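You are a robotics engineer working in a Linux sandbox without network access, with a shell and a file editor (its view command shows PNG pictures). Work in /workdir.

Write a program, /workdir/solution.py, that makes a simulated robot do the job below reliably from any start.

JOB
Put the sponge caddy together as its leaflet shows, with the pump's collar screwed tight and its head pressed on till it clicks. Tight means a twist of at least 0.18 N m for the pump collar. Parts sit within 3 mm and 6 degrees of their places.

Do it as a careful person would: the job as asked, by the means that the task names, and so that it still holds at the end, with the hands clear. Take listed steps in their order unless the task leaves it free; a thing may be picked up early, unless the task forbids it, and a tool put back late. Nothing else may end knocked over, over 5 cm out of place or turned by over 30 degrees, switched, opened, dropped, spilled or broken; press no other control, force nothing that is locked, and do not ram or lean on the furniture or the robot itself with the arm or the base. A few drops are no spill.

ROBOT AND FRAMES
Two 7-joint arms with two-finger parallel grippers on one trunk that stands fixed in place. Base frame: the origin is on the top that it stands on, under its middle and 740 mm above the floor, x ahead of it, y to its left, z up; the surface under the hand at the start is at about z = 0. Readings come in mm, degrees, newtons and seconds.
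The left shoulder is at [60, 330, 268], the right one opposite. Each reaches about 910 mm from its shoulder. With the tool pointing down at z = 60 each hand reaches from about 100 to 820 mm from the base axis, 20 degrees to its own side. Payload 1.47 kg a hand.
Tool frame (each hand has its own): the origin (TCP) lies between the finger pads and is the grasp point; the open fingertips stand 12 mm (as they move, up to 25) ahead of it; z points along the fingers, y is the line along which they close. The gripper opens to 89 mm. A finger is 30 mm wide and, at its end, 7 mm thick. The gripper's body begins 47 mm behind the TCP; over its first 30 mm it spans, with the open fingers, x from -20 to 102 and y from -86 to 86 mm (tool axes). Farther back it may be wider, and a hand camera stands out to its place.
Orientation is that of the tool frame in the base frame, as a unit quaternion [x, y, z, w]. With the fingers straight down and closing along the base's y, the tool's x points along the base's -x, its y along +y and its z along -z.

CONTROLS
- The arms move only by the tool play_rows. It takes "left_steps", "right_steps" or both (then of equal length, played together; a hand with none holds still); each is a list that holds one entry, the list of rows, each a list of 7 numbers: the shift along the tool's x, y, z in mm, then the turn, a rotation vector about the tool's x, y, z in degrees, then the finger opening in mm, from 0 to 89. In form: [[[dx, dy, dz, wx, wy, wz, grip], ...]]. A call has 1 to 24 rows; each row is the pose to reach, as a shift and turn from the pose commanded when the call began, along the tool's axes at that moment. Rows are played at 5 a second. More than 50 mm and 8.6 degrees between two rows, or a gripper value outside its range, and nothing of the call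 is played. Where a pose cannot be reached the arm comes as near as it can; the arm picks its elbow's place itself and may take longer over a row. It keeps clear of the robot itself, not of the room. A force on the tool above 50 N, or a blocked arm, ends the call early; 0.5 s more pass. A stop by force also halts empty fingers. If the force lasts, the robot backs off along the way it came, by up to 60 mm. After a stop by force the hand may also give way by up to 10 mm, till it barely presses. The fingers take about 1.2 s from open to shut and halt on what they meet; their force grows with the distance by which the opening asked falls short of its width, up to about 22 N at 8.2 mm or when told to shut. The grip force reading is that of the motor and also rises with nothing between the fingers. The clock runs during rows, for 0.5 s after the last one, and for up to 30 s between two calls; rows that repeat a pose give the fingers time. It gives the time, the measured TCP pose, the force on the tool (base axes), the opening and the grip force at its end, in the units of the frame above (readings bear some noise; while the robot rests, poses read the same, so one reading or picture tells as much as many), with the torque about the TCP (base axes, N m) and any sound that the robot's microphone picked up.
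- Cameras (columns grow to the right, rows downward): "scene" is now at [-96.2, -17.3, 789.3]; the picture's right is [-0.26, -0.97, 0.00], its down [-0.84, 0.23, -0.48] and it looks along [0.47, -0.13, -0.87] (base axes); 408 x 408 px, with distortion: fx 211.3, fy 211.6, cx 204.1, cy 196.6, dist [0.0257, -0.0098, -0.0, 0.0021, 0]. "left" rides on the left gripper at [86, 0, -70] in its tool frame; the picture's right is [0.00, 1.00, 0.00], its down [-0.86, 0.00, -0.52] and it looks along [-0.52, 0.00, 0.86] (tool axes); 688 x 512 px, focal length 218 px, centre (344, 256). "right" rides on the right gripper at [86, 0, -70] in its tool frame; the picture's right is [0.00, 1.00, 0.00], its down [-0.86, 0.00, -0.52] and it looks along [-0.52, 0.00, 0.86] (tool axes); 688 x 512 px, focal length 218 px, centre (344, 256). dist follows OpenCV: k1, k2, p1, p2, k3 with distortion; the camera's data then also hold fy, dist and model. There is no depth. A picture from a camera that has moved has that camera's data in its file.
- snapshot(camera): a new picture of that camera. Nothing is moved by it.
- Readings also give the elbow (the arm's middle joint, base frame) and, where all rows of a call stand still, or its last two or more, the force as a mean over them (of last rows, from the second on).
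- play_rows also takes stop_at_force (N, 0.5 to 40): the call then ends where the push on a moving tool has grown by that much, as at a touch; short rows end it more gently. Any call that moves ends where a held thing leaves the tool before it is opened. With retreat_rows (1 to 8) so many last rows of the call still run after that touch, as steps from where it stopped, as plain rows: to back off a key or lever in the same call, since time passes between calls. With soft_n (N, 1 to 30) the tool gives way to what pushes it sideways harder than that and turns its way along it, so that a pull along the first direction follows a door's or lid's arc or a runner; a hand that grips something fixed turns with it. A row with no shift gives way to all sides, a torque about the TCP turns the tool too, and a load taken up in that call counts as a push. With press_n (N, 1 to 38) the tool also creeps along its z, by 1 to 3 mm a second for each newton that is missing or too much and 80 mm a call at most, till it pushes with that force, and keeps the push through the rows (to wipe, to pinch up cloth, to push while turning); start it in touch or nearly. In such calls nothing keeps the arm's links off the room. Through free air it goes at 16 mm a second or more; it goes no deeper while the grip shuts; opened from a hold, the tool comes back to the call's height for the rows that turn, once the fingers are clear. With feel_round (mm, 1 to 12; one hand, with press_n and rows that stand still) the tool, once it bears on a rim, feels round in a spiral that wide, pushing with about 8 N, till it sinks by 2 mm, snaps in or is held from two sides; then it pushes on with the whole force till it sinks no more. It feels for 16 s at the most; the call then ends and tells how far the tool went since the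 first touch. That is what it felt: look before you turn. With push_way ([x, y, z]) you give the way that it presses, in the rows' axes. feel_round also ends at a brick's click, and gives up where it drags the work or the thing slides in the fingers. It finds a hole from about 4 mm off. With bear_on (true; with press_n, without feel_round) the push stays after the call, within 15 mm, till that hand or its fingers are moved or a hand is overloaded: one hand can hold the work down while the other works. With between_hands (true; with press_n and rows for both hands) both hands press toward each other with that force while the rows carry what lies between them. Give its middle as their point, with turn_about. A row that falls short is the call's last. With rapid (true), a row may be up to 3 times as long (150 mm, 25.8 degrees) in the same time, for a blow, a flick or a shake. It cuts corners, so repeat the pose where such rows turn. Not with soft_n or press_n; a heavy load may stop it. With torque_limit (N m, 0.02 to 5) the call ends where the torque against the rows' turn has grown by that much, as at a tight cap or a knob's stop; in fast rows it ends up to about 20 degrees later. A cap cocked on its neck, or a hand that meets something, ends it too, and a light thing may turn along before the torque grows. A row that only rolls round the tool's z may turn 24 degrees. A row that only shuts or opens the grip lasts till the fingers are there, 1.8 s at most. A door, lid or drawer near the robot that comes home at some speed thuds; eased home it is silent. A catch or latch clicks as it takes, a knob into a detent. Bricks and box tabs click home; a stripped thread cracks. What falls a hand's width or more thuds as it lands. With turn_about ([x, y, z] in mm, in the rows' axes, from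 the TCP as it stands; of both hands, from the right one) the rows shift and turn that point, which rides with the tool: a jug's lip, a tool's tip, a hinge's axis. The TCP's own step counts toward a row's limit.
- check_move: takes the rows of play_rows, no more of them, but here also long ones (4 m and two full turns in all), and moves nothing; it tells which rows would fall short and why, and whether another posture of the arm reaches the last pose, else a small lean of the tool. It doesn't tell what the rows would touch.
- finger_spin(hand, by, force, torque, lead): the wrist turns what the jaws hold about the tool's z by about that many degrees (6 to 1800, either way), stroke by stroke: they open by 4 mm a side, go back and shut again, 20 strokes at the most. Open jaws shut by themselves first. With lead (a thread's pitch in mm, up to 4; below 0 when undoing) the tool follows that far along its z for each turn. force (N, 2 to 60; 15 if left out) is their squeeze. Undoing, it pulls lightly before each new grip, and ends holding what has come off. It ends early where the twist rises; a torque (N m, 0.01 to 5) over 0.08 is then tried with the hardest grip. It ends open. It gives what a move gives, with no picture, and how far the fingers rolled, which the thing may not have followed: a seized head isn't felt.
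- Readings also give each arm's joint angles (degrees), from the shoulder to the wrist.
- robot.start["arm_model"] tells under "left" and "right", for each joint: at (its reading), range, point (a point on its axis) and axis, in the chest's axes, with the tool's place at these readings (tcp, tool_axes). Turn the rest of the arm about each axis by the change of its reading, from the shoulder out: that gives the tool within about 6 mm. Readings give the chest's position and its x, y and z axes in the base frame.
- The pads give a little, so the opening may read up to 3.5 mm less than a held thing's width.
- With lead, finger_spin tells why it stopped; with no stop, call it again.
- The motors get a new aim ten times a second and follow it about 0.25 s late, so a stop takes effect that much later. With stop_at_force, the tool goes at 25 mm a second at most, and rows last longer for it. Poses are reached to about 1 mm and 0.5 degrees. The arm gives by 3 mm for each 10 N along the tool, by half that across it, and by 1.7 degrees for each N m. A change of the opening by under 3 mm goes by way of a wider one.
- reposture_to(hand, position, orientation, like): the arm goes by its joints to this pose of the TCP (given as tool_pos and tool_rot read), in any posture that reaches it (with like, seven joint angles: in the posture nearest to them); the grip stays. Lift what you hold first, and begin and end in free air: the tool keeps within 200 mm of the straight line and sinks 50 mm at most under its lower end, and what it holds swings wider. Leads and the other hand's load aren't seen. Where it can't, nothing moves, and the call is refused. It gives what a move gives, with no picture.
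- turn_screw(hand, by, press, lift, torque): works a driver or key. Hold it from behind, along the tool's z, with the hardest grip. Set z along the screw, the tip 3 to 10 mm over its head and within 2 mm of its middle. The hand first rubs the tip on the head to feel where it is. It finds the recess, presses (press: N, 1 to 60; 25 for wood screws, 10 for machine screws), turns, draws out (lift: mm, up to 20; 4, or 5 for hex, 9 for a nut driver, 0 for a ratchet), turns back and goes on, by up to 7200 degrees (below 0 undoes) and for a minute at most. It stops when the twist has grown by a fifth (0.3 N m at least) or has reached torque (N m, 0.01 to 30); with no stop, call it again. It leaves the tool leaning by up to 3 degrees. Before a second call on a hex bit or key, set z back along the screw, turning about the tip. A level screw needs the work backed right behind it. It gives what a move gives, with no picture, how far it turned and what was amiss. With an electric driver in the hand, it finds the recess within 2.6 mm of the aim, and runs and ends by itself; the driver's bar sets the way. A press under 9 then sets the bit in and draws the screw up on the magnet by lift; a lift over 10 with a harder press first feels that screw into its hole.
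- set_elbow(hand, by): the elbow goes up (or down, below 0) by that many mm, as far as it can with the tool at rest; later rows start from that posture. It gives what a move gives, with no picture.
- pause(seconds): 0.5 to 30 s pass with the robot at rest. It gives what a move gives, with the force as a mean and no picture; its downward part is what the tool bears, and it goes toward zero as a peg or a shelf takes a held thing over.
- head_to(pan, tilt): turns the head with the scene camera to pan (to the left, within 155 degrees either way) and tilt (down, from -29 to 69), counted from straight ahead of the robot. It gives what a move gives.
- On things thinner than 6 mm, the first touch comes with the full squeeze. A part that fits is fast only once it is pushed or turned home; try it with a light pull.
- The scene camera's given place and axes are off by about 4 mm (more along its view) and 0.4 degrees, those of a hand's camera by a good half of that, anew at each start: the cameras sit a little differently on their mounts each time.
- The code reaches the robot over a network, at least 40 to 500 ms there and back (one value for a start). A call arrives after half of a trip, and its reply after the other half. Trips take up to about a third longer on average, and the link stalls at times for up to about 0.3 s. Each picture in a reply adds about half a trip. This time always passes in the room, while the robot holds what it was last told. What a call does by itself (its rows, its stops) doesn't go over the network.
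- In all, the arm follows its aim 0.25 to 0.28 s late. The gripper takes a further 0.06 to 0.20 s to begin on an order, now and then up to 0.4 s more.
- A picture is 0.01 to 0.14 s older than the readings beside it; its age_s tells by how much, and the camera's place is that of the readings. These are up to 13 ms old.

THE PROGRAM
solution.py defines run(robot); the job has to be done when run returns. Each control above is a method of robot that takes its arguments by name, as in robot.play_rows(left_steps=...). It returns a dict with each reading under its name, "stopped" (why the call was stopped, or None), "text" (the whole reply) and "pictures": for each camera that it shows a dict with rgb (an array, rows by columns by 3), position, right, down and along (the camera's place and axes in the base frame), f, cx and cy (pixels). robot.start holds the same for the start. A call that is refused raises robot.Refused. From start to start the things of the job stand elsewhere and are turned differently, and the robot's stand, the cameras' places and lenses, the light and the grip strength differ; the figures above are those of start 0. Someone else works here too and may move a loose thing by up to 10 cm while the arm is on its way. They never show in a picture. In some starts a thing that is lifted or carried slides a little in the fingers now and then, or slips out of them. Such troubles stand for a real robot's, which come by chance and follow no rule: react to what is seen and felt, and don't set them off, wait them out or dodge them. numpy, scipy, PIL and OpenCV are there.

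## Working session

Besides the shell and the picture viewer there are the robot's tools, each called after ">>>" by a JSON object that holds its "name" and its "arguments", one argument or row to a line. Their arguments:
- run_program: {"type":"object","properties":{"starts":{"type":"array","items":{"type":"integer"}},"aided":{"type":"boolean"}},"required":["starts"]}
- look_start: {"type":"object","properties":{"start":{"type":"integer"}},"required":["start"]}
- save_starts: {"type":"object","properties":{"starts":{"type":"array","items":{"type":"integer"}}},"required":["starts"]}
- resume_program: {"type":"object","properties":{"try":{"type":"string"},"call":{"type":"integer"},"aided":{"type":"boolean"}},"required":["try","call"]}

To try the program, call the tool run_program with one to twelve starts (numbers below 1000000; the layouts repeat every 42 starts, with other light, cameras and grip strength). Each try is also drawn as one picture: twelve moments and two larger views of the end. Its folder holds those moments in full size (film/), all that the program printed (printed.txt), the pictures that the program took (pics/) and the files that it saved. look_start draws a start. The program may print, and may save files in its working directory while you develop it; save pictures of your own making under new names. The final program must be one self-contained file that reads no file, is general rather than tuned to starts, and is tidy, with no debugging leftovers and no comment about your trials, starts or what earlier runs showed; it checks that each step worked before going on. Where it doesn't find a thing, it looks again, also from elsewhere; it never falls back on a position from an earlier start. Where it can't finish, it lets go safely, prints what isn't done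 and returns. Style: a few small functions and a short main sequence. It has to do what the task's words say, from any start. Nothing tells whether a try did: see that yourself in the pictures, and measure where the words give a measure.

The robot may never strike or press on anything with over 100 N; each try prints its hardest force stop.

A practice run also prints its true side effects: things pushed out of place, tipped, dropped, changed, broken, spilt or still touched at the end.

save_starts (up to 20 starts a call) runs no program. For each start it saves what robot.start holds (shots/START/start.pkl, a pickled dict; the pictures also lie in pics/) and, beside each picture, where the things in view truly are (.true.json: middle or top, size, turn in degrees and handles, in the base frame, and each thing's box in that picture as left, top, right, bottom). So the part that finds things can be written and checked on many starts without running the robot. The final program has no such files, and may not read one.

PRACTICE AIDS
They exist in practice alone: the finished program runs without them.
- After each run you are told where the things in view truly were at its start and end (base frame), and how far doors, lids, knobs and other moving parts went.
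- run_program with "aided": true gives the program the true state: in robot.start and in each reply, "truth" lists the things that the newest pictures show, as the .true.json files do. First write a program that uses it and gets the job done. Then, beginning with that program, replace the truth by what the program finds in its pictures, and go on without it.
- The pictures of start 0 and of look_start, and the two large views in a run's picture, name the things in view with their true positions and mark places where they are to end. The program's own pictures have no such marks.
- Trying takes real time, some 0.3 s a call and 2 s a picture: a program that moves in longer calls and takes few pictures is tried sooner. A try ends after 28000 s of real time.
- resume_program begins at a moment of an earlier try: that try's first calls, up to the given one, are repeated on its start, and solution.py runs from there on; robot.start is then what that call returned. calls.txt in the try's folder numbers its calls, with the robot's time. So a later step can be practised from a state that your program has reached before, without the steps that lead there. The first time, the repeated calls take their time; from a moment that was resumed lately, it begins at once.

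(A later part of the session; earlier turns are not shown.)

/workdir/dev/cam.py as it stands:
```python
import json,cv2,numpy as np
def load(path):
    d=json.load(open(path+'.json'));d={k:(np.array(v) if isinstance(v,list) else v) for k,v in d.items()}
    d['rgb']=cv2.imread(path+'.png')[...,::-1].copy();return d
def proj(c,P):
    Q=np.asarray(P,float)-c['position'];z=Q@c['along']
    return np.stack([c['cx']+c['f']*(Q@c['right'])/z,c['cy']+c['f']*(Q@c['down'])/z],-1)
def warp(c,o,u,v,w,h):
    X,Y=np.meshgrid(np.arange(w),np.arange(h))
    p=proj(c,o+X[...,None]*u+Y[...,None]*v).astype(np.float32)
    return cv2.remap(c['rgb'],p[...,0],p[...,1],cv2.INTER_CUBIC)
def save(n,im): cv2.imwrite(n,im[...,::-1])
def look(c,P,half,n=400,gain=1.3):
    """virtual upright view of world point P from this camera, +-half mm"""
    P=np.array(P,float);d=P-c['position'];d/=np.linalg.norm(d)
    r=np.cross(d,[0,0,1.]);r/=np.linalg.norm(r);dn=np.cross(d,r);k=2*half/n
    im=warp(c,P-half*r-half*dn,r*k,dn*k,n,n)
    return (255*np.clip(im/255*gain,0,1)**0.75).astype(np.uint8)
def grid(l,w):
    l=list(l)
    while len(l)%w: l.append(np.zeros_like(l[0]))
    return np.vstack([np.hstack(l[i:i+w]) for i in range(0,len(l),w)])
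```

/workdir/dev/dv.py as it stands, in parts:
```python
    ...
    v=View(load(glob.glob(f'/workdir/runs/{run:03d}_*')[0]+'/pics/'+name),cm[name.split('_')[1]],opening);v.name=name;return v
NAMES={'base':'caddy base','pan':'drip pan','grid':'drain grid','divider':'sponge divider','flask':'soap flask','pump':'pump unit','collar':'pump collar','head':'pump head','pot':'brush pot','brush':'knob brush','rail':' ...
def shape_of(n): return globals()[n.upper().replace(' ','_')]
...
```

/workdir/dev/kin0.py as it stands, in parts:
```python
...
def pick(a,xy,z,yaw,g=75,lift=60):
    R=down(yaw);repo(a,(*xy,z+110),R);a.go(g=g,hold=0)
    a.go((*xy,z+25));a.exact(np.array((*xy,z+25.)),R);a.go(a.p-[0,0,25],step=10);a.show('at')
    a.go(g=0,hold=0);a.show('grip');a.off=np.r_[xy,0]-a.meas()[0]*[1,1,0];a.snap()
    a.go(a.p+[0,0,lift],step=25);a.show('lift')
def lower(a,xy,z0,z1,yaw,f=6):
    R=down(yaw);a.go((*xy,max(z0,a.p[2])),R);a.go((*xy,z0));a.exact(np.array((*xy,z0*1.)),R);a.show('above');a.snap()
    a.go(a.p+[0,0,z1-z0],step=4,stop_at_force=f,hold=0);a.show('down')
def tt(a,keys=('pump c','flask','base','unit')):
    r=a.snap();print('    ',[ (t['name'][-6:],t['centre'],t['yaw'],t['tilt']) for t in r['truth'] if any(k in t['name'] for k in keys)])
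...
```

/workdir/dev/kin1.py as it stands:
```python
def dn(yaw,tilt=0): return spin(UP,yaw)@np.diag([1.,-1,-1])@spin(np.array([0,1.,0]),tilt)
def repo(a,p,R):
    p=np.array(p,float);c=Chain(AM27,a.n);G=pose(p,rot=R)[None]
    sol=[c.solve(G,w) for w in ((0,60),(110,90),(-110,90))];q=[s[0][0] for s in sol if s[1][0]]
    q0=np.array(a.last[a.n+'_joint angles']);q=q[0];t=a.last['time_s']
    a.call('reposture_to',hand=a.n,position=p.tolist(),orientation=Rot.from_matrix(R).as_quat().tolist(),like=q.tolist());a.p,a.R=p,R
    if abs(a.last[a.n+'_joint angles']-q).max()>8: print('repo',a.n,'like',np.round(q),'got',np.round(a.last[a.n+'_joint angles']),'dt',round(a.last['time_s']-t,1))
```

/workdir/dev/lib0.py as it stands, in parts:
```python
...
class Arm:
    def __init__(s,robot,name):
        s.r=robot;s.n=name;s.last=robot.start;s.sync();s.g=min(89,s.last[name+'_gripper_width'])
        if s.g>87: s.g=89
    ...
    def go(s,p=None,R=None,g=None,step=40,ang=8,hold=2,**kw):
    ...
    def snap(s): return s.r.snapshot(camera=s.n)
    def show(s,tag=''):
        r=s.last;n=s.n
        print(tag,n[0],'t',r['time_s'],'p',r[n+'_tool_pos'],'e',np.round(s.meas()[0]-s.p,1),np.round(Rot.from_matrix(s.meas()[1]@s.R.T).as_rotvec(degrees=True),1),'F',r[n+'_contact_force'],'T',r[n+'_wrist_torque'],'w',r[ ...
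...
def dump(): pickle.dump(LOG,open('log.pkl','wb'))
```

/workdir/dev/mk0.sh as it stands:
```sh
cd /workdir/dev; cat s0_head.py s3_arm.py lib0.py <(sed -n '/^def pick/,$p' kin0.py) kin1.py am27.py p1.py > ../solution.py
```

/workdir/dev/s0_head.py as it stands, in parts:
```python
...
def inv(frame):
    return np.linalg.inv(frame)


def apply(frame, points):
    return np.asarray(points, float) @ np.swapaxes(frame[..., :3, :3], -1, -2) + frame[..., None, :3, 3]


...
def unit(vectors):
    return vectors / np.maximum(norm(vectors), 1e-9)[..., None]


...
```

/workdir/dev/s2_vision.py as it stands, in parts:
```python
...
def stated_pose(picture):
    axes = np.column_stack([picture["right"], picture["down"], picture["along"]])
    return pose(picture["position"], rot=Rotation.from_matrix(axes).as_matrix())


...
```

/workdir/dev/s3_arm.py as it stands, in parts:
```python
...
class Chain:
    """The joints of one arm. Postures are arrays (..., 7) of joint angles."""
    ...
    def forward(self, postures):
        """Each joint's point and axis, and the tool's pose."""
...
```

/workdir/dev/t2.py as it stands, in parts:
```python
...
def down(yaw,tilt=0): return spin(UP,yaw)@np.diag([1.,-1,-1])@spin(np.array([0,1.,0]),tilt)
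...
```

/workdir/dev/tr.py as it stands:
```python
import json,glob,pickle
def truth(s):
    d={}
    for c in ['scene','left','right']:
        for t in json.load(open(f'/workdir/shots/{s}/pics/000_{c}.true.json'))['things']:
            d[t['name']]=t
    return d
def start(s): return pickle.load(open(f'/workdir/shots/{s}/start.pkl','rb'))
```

View /workdir/runs/016_start27/film.png

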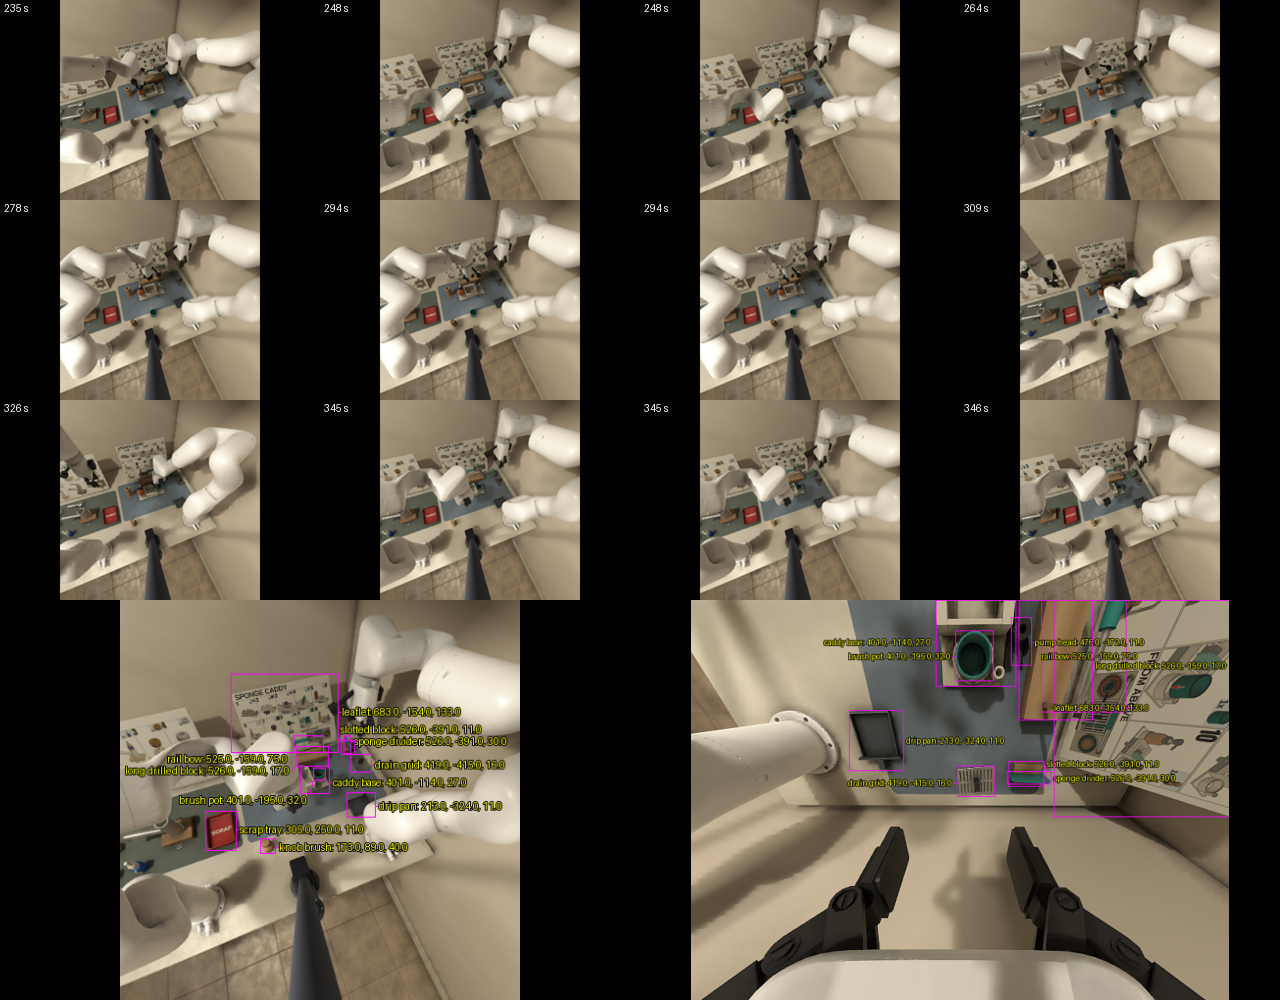

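```bash
cd /workdir/dev
python - <<'E'
import tr,numpy as np,cv2
from cam import *
ims=[]
for s in (0,5,11,37,20,30):
    c=load(f'../shots/{s}/pics/000_scene');im=cv2.resize(c['rgb'],None,fx=1.5,fy=1.5,interpolation=cv2.INTER_CUBIC);cv2.putText(im,str(s),(5,25),0,.8,(255,255,0),2);ims.append(im)
save('a.png',grid(ims,3))
for s in range(42):
    t=tr.truth(s);g=lambda n:(np.array(t[n]['centre'][:2],int).tolist()+[int(t[n]['yaw'])] if n in t else None)
    print(s,'tray',g('scrap tray'),'leaf',g('leaflet'),'div',g('sponge divider'),'miny',min(int(v['centre'][1]) for v in t.values()))
E
```

```text
0 tray None leaf [577, -133, -91] div [434, -392, -78] miny -392
1 tray [305, 200, 0] leaf [684, -173, -89] div [512, -401, -83] miny -409
2 tray [305, 0, 0] leaf None div [488, -586, -78] miny -601
3 tray None leaf [581, -214, -89] div [416, -342, -98] miny -433
4 tray [305, 200, 0] leaf [686, -222, -90] div [450, -404, -94] miny -404
5 tray None leaf [564, 285, -90] div [399, -509, -111] miny -534
6 tray [305, 150, 0] leaf [684, -302, -91] div [468, -480, -63] miny -480
7 tray [305, 200, 0] leaf None div [518, -413, -88] miny -414
8 tray [255, 250, 0] leaf [629, -145, -90] div [443, -396, -68] miny -396
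9 tray [305, 150, 0] leaf [684, -259, -91] div [523, -428, -73] miny -454
10 tray [305, 0, 0] leaf [664, 185, -90] div [514, -615, -98] miny -615
11 tray [205, 100, 0] leaf [564, 285, -90] div [420, -495, -90] miny -557
12 tray [305, 200, 0] leaf [679, -195, -90] div [507, -376, -70] miny -431
13 tray [305, 200, 0] leaf [678, -230, -90] div [417, -361, -80] miny -471
14 tray [305, 200, 0] leaf [683, -182, -91] div [527, -404, -98] miny -466
15 tray [305, 200, 0] leaf [683, -154, -91] div [556, -415, -92] miny -415
16 tray [305, 200, 0] leaf [685, -201, -91] div [521, -447, -120] miny -447
17 tray [305, 200, 0] leaf [679, -195, -90] div [516, -432, -86] miny -442
18 tray [255, 250, 0] leaf [629, -141, -91] div [466, -365, -88] miny -372
19 tray [255, 200, 0] leaf [629, -187, -90] div [471, -392, -84] miny -482
20 tray [305, 200, 0] leaf [689, -200, -90] div [502, -359, -59] miny -437
21 tray [305, 200, 0] leaf [680, -182, -91] div [513, -382, -78] miny -396
22 tray [305, 200, 0] leaf [676, -184, -90] div [523, -397, -94] miny -407
23 tray [305, 200, 0] leaf [683, -179, -90] div [521, -387, -84] miny -420
24 tray [305, 0, 0] leaf [664, 185, -90] div [434, -662, -111] miny -662
25 tray [255, 200, 0] leaf [629, -195, -90] div [457, -374, -113] miny -481
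26 tray [305, 250, 0] leaf [681, -83, -88] div [584, -357, -73] miny -383
27 tray None leaf [683, -154, -91] div [526, -391, -93] miny -415
28 tray [305, 0, 0] leaf [664, 185, -90] div [524, -594, -74] miny -594
29 tray [305, -100, 0] leaf None div [494, -750, -68] miny -750
30 tray [305, 200, 0] leaf [681, -241, -91] div [511, -415, -69] miny -459
31 tray [255, 150, 0] leaf [614, 335, -90] div [464, -396, -95] miny -481
32 tray [305, 200, 0] leaf [679, -195, -90] div [525, -414, -119] miny -439
33 tray [255, 200, 0] leaf [629, -195, -90] div [468, -425, -82] miny -453
34 tray [305, 200, 0] leaf [677, -142, -90] div [416, -437, -82] miny -437
35 tray None leaf [631, -163, -88] div [464, -356, -87] miny -369
36 tray [305, 200, 0] leaf [679, -195, -90] div [467, -395, -90] miny -484
37 tray None leaf [476, 201, -45] div [498, -103, -11] miny -319
38 tray [305, 200, 0] leaf [678, -204, -90] div [444, -415, -73] miny -480
39 tray [305, 200, 0] leaf [679, -195, -90] div [509, -371, -74] miny -466
40 tray [205, 150, 0] leaf [588, -227, -89] div [384, -429, -72] miny -528
41 tray [305, 200, 0] leaf [682, -195, -90] div [398, -383, -90] miny -472
```

View /workdir/dev/a.png

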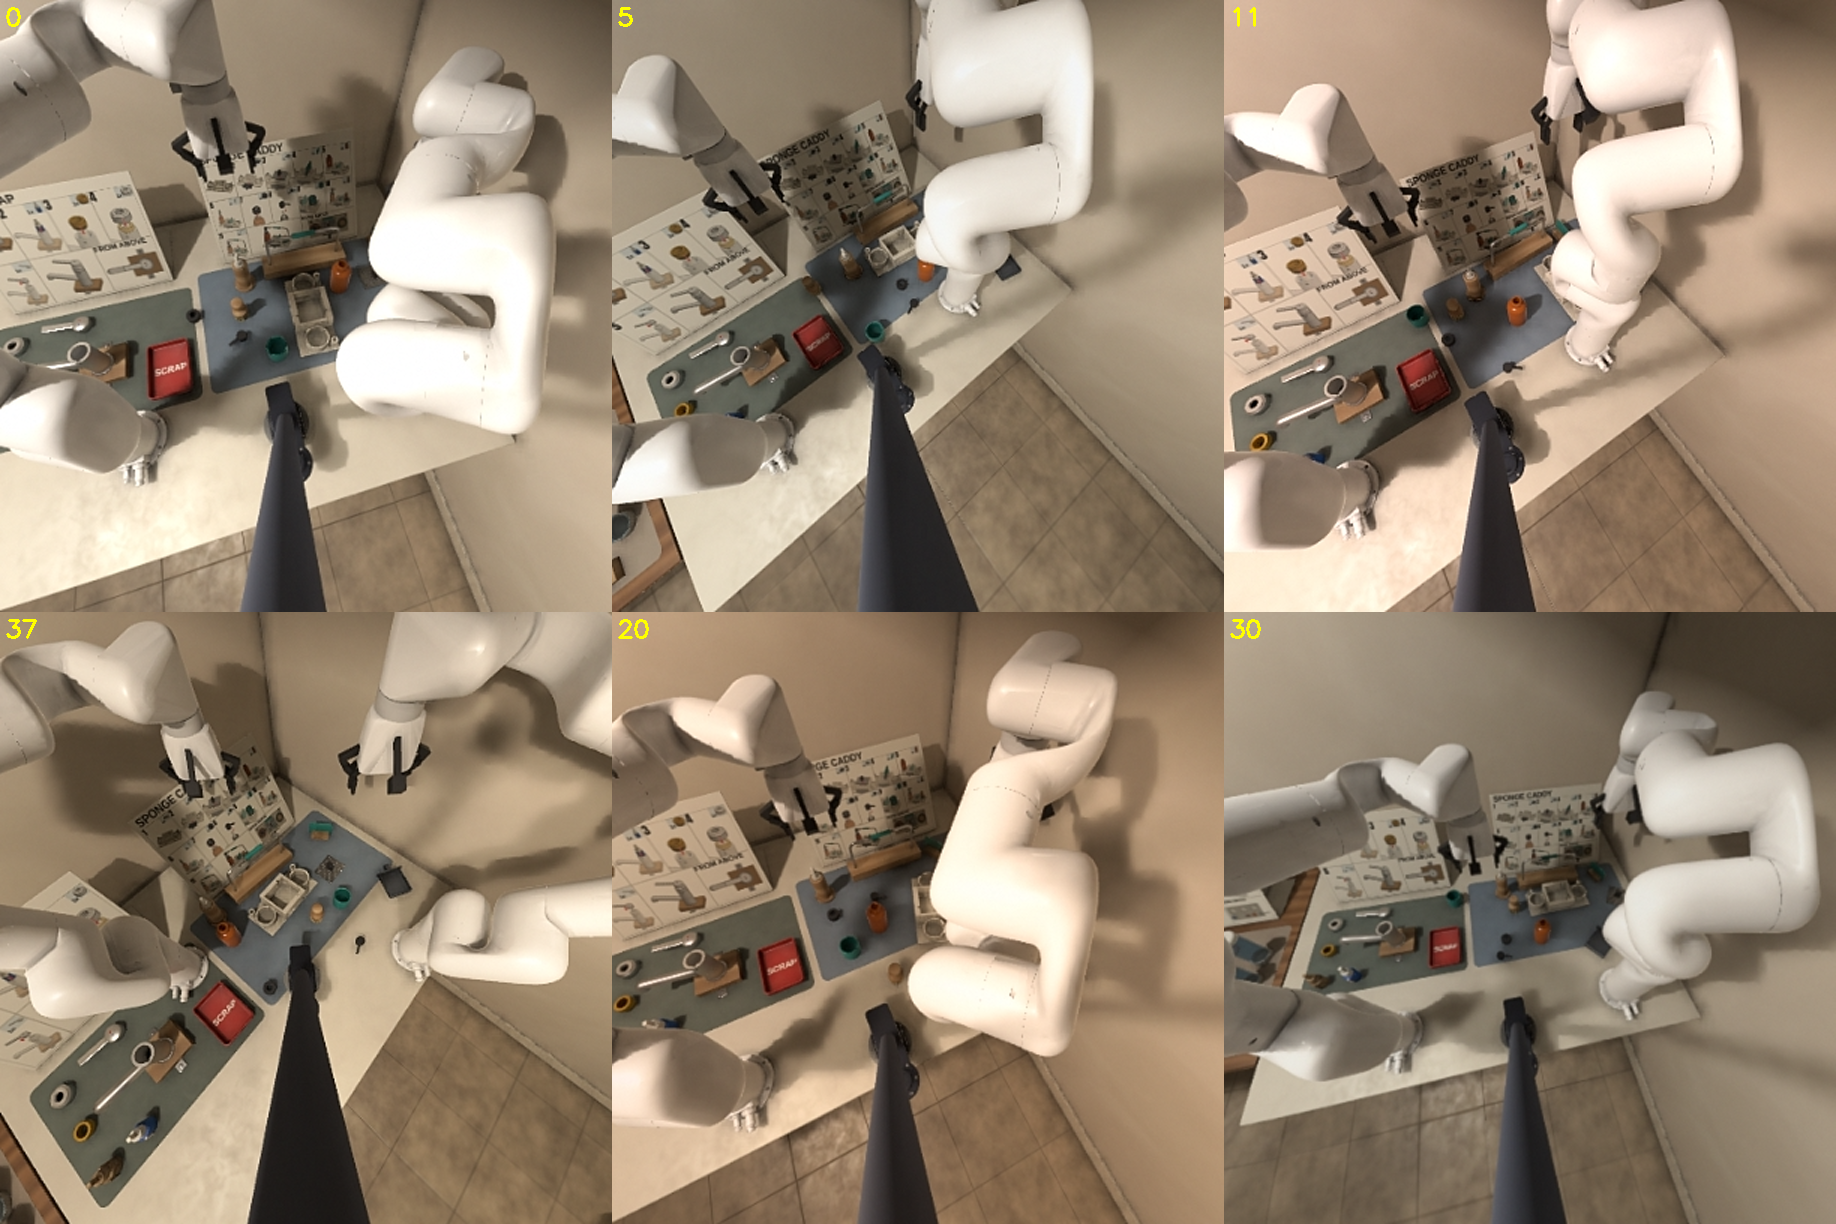

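```bash
cd /workdir/dev; cat > t3.py <<'E'
from dv import *
def links(c,q):
    P,A,T=c.forward(np.array(q,float));s=c.sense
    sh,el,wr=P[1],P[3],P[5]
    foot=sh*(1,1,0);up=A[2]*s;fo=A[4]*s;z=T[:3,2];tcp=T[:3,3]
    a2,a4,a6=A[1],A[3],A[5]
    return P,A,T,[(foot,sh,55),(sh,sh+90*a2*S2,50),(sh+90*a2*S2,sh+90*a2*S2+130*up,42),(sh+170*up,sh+250*up,50),
      (el-20*a4*S4,el+85*a4*S4,46),(el+90*a4*S4,wr-200*fo+90*a4*S4,36),(wr-200*fo+70*a4*S4,wr-190*fo,42),(wr-190*fo,wr-120*fo,45),
      (wr-110*fo+50*a6*S6,wr+55*a6*S6,32),(wr-20*a6*S6,wr+50*a6*S6,42),(tcp-250*z,tcp-110*z,42)]
ims=[]
for s in (0,20,11,37):
    st=tr.start(s);pic=st['pictures']['scene'];k=2.2
    im=cv2.resize(pic['rgb'],None,fx=k,fy=k,interpolation=cv2.INTER_CUBIC)
    K=np.array([[pic['f'],0,pic['cx']],[0,pic['fy'],pic['cy']],[0,0,1]]);F=stated_pose(pic)
    def pr(p):
        l=apply(inv(F),p);l=l[l[:,2]>30]
        return cv2.projectPoints(l,np.zeros(3),np.zeros(3),K,np.array(pic['dist'],float))[0][:,0]*k if len(l) else np.zeros((0,2))
    for h in('left','right'):
        c=Chain(st,h);q=st[h+'_joint angles']
        P,A,T=c.forward(np.zeros(7))
        if s==0: print(h,P-c.shoulder*(1,1,0),A)
        S2=-1*c.sense*np.sign(A[1,1]);S4=-1*c.sense*np.sign(A[3,1]);S6=-c.sense*np.sign(A[5,1])
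        P,A,T,L=links(c,q);ball=unit(np.random.randn(400,3))
        for i,(a,b,r) in enumerate(L):
            px=pr(np.vstack([a+r*ball,b+r*ball]))
            if len(px)>700 and abs(px).max()<3000: cv2.polylines(im,[cv2.convexHull(px.astype(np.int32))],True,[(255,0,0),(0,255,0),(0,0,255)][i%3],1,cv2.LINE_AA)
    ims.append(im)
save('a.png',mosaic(ims,2))
E
python t3.py
```

```text
left [[   0.      0.    268.  ]
 [  -0.      0.    268.  ]
 [  -0.01   -0.05  560.99]
 [  52.45   -0.04  561.08]
 [ -25.01    0.02  903.63]
 [ -25.01    0.02  903.63]
 [-100.92   -0.04 1000.64]] [[ 0.  0. -1.]
 [-0.  1.  0.]
 [ 0. -0. -1.]
 [-0.  1. -0.]
 [ 0. -0. -1.]
 [-0.  1. -0.]
 [ 0. -0. -1.]]
right [[   0.      0.    268.  ]
 [   0.      0.    268.  ]
 [   0.01   -0.05  561.02]
 [  52.58    0.04  561.05]
 [ -24.89   -0.01  903.57]
 [ -24.89   -0.01  903.57]
 [-100.88   -0.02 1000.51]] [[ 0.  0.  1.]
 [-0.  1. -0.]
 [-0. -0.  1.]
 [-0.  1. -0.]
 [-0.  0.  1.]
 [-0.  1. -0.]
 [-0.  0.  1.]]
```

View /workdir/dev/a.png

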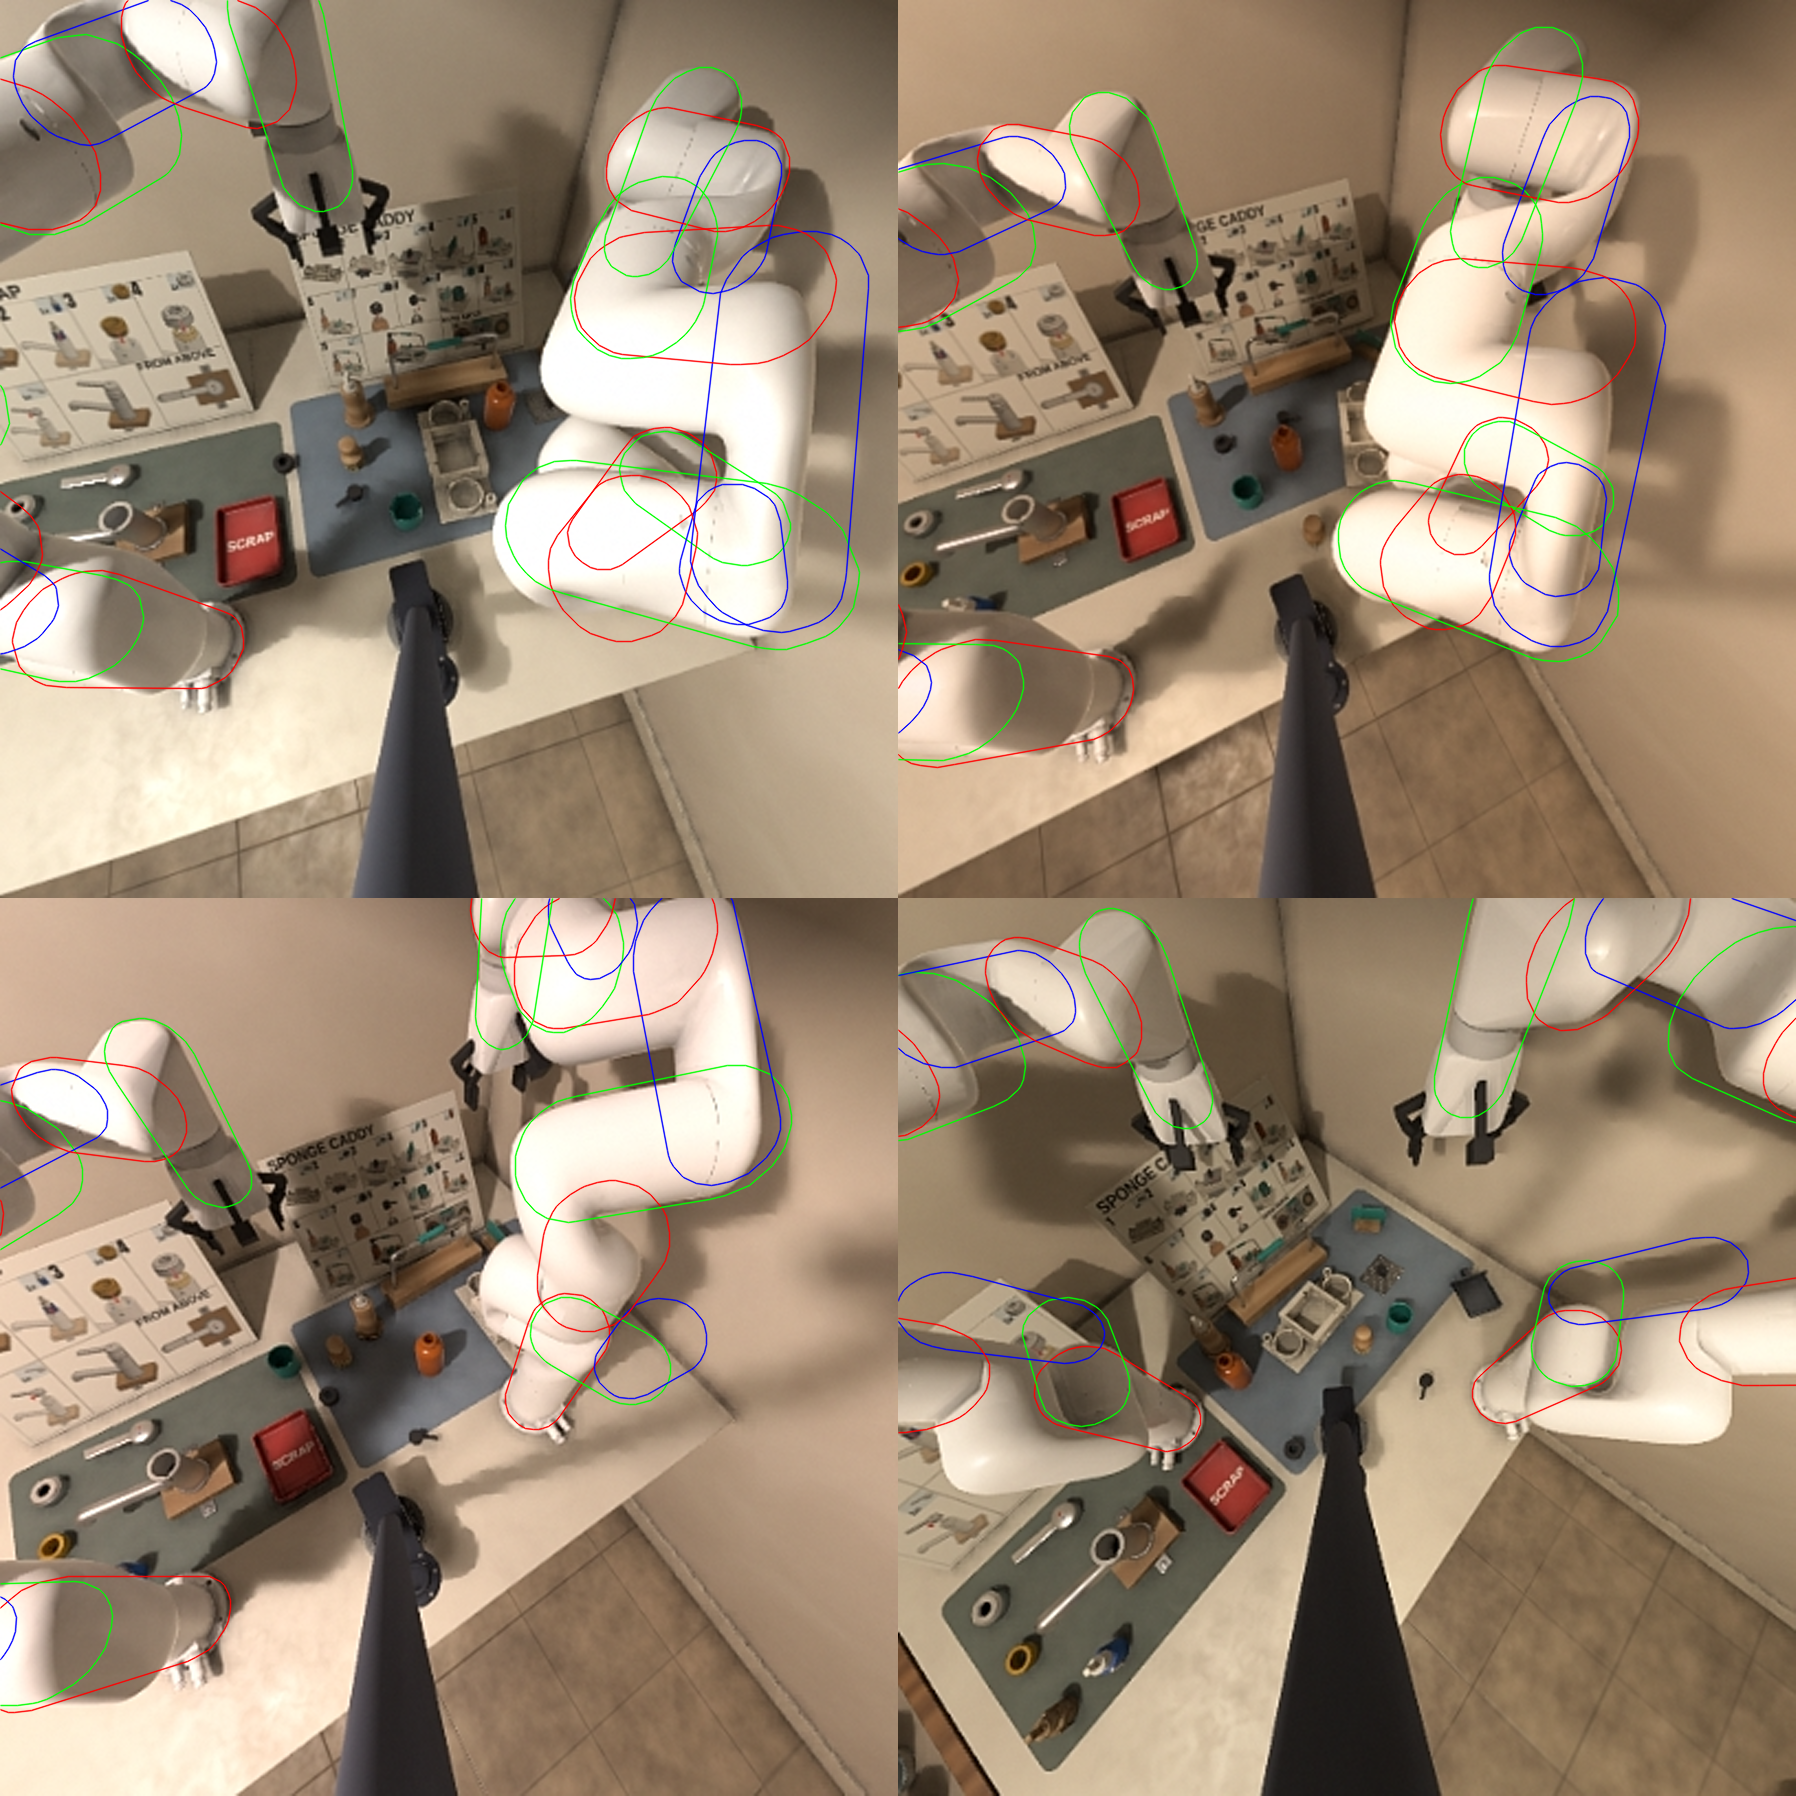

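```bash
cd /workdir
cat > dev/p1.py <<'E'
def held(a):
    if a.last[a.n+'_gripper_width']<1.5: dump();raise SystemExit('dropped')
def run(robot):
    L=Arm(robot,'left');Rr=Arm(robot,'right');L.g=0;Rr.g=0
    c=np.array([399.4,-33.4])
    L.go(g=50,hold=0);L.go(L.p+[0,0,90]);Rr.go(g=72,hold=0);Rr.go(Rr.p-70*Rr.R[:,2]);Rr.go(Rr.p+[0,-60,130]);repo(Rr,(420,-330,300),down(90))
    r=L.snap();u=truth(r)['pump unit']['centre'];print(u);c=np.array(u[:2])
    pick(L,(152.4,-1.2),27,32,g=50,lift=60);held(L);repo(L,(*c,230),dn(-90));held(L)
    lower(L,c,195,150,-90,f=4);held(L);tt(L,('head','unit'))
    for f in (8,14,20,26,32):
        L.go(hold=8,press_n=f,soft_n=2,bear_on=True);L.show('p');tt(L,('head','unit'))
        if 'click' in L.last['text']: break
    L.go(L.p+[0,0,10],hold=3);L.show('up');tt(L,('head','unit','flask'))
    L.go(L.p+[0,0,10],hold=3);L.show('up');tt(L,('head','unit','flask'))
    dump()
E
bash dev/mk0.sh
```

```text
(no output)
```

>>> {"name": "resume_program", "arguments": {
  "try": "014_start27",
  "call": 165,
  "aided": true
}}

```text
start 27: the program ran to its end; ended at 288 s after 40 calls; force stops 0; side effects: caddy head is still touched; picture: runs/017_start27/film.png
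truly, at the start (base frame, mm): caddy base middle [401.0, -114.0, 27.0], turned -90.0 degrees; drip pan middle [213.0, -324.0, 11.0], turned 2.0 degrees; drain grid middle [419.0, -415.0, 16.0], turned 5.0 degrees; sponge divider middle [526.0, -391.0, 30.0], turned -93.0 degrees; soap flask middle [422.0, -278.0, 56.0], turned 170.0 degrees; pump unit middle [441.0, 66.0, 76.0], turned -89.0 degrees; brush pot middle [195.0, -72.0, 24.0], turned 51.0 degrees; knob brush middle [173.0, 89.0, 40.0], turned 13.0 degrees; rail bow middle [525.0, -159.0, 75.0], turned -91.0 degrees; pump collar middle [287.0, 114.0, 10.0], turned 179.0 degrees; pump head middle [164.0, 6.0, 11.0], turned 32.0 degrees; turned pump stand middle [441.0, 66.0, 50.0], turned -89.0 degrees; leaflet middle [683.0, -154.0, 133.0], turned -91.0 degrees; long drilled block middle [526.0, -159.0, 17.0], turned -91.0 degrees; slotted block middle [526.0, -391.0, 11.0], turned -93.0 degrees
truly, at the end (base frame, mm): caddy base middle [401.0, -114.0, 27.0], turned -90.0 degrees; drip pan middle [213.0, -324.0, 11.0], turned 2.0 degrees; drain grid middle [419.0, -415.0, 16.0], turned 5.0 degrees; sponge divider middle [526.0, -391.0, 30.0], turned -93.0 degrees; soap flask middle [399.0, -33.0, 65.0], turned -7.0 degrees; pump unit middle [398.0, -31.0, 97.0], turned 94.0 degrees; brush pot middle [195.0, -72.0, 24.0], turned 51.0 degrees; knob brush middle [173.0, 89.0, 40.0], turned 13.0 degrees; rail bow middle [525.0, -159.0, 75.0], turned -91.0 degrees; pump collar middle [397.0, -31.0, 117.0], turned -6.0 degrees; pump head middle [396.0, -43.0, 161.0], turned -90.0 degrees; turned pump stand middle [441.0, 66.0, 50.0], turned -89.0 degrees; long drilled block middle [526.0, -159.0,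 17.0], turned -91.0 degrees; slotted block middle [526.0, -391.0, 11.0], turned -93.0 degrees; leaflet middle [683.0, -154.0, 133.0], turned -91.0 degrees; scrap tray middle [305.0, 250.0, 11.0], turned 0.0 degrees
[398.0, -34.0, 96.0]
at l t 255.4 p [152.5, -1.3, 26.4] e [-0.1  0.4 -0.2] [-0.1 -0.1  0.1] F [0.2, 0.0, 0.0] T [-0.01, -0.01, -0.02] w 49.9 0.0
grip l t 256.9 p [152.5, -1.3, 26.5] e [-0.1  0.4 -0.1] [-0.1 -0.1  0.1] F [-0.2, -0.6, -1.5] T [-0.01, -0.02, 0.01] w 26.8 28.1
lift l t 258.7 p [152.9, -1.1, 87.9] e [0.3 0.6 1.3] [-0.1 -0.1  0.1] F [0.4, 0.0, 0.0] T [-0.03, -0.01, 0.01] w 26.8 27.5
above l t 268.7 p [397.2, -34.5, 194.2] e [-0.6 -0.4 -0.1] [-0.2  0.2  0.2] F [0.2, -0.4, -0.2] T [0.0, -0.02, 0.03] w 26.8 27.7
   >> stopped in row 5 (left hand): the force on the tool changed by as much as was asked
down l t 270.7 p [398.2, -33.8, 182.0] e [0. 0. 0.] [0. 0. 0.] F [0.6, 0.2, -1.1] T [0.02, 0.0, -0.01] w 26.8 28.0
     [('p unit', [399.0, -34.0, 96.0], 94.0, 0), ('p head', [398.0, -48.0, 166.0], -90.0, 0)]
p l t 273.4 p [399.8, -35.0, 180.4] e [0. 0. 0.] [0. 0. 0.] F [0.1, 2.1, 7.9] T [0.06, -0.02, -0.01] w 26.8 27.8
     [('p unit', [400.0, -35.0, 96.0], 94.0, 1), ('p head', [400.0, -49.0, 165.0], -90.0, 1)]
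   >> heard: snap
p l t 276.0 p [400.2, -35.0, 176.3] e [0. 0. 0.] [0. 0. 0.] F [-0.4, 2.5, 14.8] T [0.04, 0.01, 0.02] w 26.8 27.4
     [('p unit', [400.0, -35.0, 96.0], 94.0, 1), ('p head', [401.0, -49.0, 160.0], -90.0, 1)]
p l t 278.7 p [399.8, -34.2, 176.2] e [0. 0. 0.] [0. 0. 0.] F [-0.8, 3.2, 20.2] T [0.07, 0.05, -0.01] w 26.8 27.8
     [('p unit', [400.0, -34.0, 96.0], 94.0, 0), ('p head', [400.0, -48.0, 160.0], -90.0, 1)]
p l t 281.5 p [400.1, -33.7, 175.8] e [0. 0. 0.] [0. 0. 0.] F [-1.8, 2.9, 26.3] T [0.05, 0.08, 0.0] w 26.8 27.9
     [('p unit', [400.0, -34.0, 96.0], 94.0, 0), ('p head', [400.0, -47.0, 160.0], -90.0, 2)]
p l t 284.2 p [399.8, -33.5, 175.5] e [0. 0. 0.] [0. 0. 0.] F [-1.3, 1.7, 31.5] T [-0.03, 0.01, 0.01] w 26.8 27.9
     [('p unit', [400.0, -34.0, 96.0], 94.0, 0), ('p head', [400.0, -47.0, 160.0], -90.0, 2)]
up l t 285.8 p [398.8, -32.6, 175.8] e [0. 0. 0.] [0. 0. 0.] F [0.9, -1.7, 16.3] T [-0.08, -0.03, 0.0] w 26.8 27.9
     [(' flask', [400.0, -34.0, 64.0], -7.0, 0), ('p unit', [400.0, -33.0, 96.0], 94.0, 0), ('p head', [399.0, -46.0, 160.0], -90.0, 1)]
up l t 287.5 p [396.4, -29.3, 176.5] e [0. 0. 0.] [0. 0. 0.] F [0.0, 0.4, 3.8] T [-0.04, 0.02, 0.04] w 26.8 28.0
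     [(' flask', [399.0, -33.0, 65.0], -7.0, 2), ('p unit', [398.0, -31.0, 97.0], 94.0, 2), ('p head', [396.0, -43.0, 161.0], -90.0, 0)]
```

```bash
cd /workdir
python - <<'E'
import pickle
L=pickle.load(open('/workdir/runs/017_start27/log.pkl','rb'))
for n,kw,r in L:
    if r['stopped']: print(r['stopped']);print([k for k in r if not k.startswith(('left_','right_'))])
    if 'snap' in r['text']: print({k:v for k,v in r.items() if 'heard' in k})
import sys;sys.path.insert(0,'/workdir/dev');import tr,numpy as np
for s in range(42):
    t=tr.truth(s)
    if 'drip pan' not in t: print(s,'no pan');continue
    p=t['drip pan'];a=np.radians(p['yaw']);h=np.array(p['centre'][:2])+49*np.array([np.sin(a),-np.cos(a)])
    print(s,'pan',p['centre'][:2],p['yaw'],'r_handle %.0f'%np.hypot(*(h-(60,-330))),'base',t['caddy base']['centre'][:2],t['caddy base']['yaw'],end=' | ' if s%2==0 else '\n')
names={}
for s in range(42):
    for k,v in tr.truth(s).items(): names.setdefault(k,v)
for k,v in list(names.items())[14:]: print(k,v['size'],v['foot_top_z'])
E
```

```text
stopped in row 5 (left hand): the force on the tool changed by as much as was asked; the commanded pose now lies on the row's line, as far along as the tool got
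['stopped', 'text', 'time_s', "left joints allow a turn about the tool's z of", 'chest position', 'chest axes', 'head pan, tilt', 'stopped in row 5 (left hand)']
{'heard': 'snap'}
0 pan [181.0, -336.0] -89.0 r_handle 72 base [260.0, -127.0] 177.0 | 1 pan [240.0, -409.0] 179.0 r_handle 183 base [398.0, -156.0] -92.0
2 pan [164.0, -459.0] -73.0 r_handle 154 base [422.0, -379.0] -90.0 | 3 pan [243.0, -369.0] 160.0 r_handle 200 base [212.0, -226.0] 179.0
4 pan [200.0, -278.0] 176.0 r_handle 175 base [400.0, -172.0] 95.0 | 5 pan [51.0, -525.0] 79.0 r_handle 208 base [311.0, -284.0] -95.0
6 pan [199.0, -248.0] -145.0 r_handle 165 base [417.0, -239.0] -93.0 | 7 pan [202.0, -340.0] 150.0 r_handle 170 base [372.0, -129.0] 67.0
8 pan [318.0, -388.0] -102.0 r_handle 215 base [351.0, -180.0] -82.0 | 9 pan [284.0, -454.0] -6.0 r_handle 279 base [352.0, -225.0] 129.0
10 pan [126.0, -475.0] 156.0 r_handle 132 base [412.0, -384.0] -83.0 | 11 no pan
12 pan [355.0, -431.0] 84.0 r_handle 360 base [400.0, -158.0] -97.0 | 13 pan [228.0, -410.0] -44.0 r_handle 177 base [225.0, -176.0] 57.0
14 pan [222.0, -385.0] 130.0 r_handle 201 base [326.0, -212.0] -1.0 | 15 pan [227.0, -415.0] 18.0 r_handle 225 base [382.0, -188.0] -85.0
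16 pan [208.0, -347.0] 159.0 r_handle 168 base [406.0, -182.0] -102.0 | 17 pan [348.0, -442.0] -109.0 r_handle 260 base [399.0, -235.0] -90.0
18 pan [233.0, -372.0] 130.0 r_handle 211 base [352.0, -124.0] -103.0 | 19 pan [325.0, -316.0] 107.0 r_handle 313 base [300.0, -139.0] -177.0
20 pan [232.0, -437.0] 48.0 r_handle 251 base [303.0, -251.0] 161.0 | 21 pan [207.0, -396.0] 117.0 r_handle 196 base [351.0, -134.0] -96.0
22 pan [231.0, -343.0] 119.0 r_handle 214 base [415.0, -204.0] -92.0 | 23 pan [200.0, -407.0] -93.0 r_handle 118 base [401.0, -159.0] -82.0
24 pan [116.0, -510.0] 42.0 r_handle 234 base [409.0, -461.0] 92.0 | 25 pan [319.0, -481.0] -4.0 r_handle 324 base [268.0, -291.0] -148.0
26 pan [268.0, -383.0] -146.0 r_handle 181 base [362.0, -134.0] 65.0 | 27 pan [213.0, -324.0] 2.0 r_handle 161 base [401.0, -114.0] -90.0
28 pan [144.0, -461.0] 109.0 r_handle 174 base [340.0, -558.0] 97.0 | 29 pan [141.0, -722.0] 31.0 r_handle 447 base [199.0, -506.0] 71.0
30 pan [225.0, -337.0] 38.0 r_handle 200 base [424.0, -226.0] -88.0 | 31 no pan
32 pan [172.0, -439.0] -25.0 r_handle 179 base [402.0, -196.0] -91.0 | 33 pan [319.0, -453.0] -83.0 r_handle 247 base [363.0, -219.0] -84.0
34 pan [182.0, -413.0] 98.0 r_handle 187 base [409.0, -144.0] -91.0 | 35 pan [196.0, -369.0] 97.0 r_handle 188 base [322.0, -100.0] 75.0
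36 pan [308.0, -393.0] 75.0 r_handle 305 base [355.0, -168.0] -33.0 | 37 pan [292.0, -319.0] 105.0 r_handle 280 base [253.0, 40.0] -42.0
38 pan [219.0, -321.0] -6.0 r_handle 159 base [400.0, -206.0] -104.0 | 39 pan [200.0, -404.0] 67.0 r_handle 207 base [414.0, -185.0] -93.0
40 pan [176.0, -506.0] 175.0 r_handle 175 base [258.0, -318.0] -176.0 | 41 pan [192.0, -409.0] -174.0 r_handle 130 base [357.0, -190.0] 125.0
long drilled block [240.0, 60.0, 34.0] [0.0, 34.0]
scrap tray [135.0, 100.0, 22.0] [0.0, 22.0]
tap handle [108.0, 42.0, 34.0] [0.0, 34.0]
new tap cartridge [35.0, 38.0, 84.0] [0.0, 84.0]
```

```bash
cd /workdir/dev
cat > t4.py <<'E'
from dv import *
from cam import warp
ims=[]
for s in (1,37):
  for h in('left','right'):
    st=tr.start(s);p=st['pictures'][h]
    im=warp(p,np.array([850.,400,0]),np.array([0,-1.5,0]),np.array([-1.5,0,0]),750,660)
    for x in range(-100,850,100): cv2.putText(im,str(x),(0,int((850-x)/1.5)),0,.4,(255,0,255));cv2.line(im,(0,int((850-x)/1.5)),(750,int((850-x)/1.5)),(255,0,255),1)
    for y in range(-700,400,100): cv2.putText(im,str(y),(int((400-y)/1.5),12),0,.4,(255,0,255));cv2.line(im,(int((400-y)/1.5),0),(int((400-y)/1.5),660),(255,0,255),1)
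    ims.append(im)
save('a.png',mosaic(ims,2))
E
python t4.py
```

```text
(no output)
```

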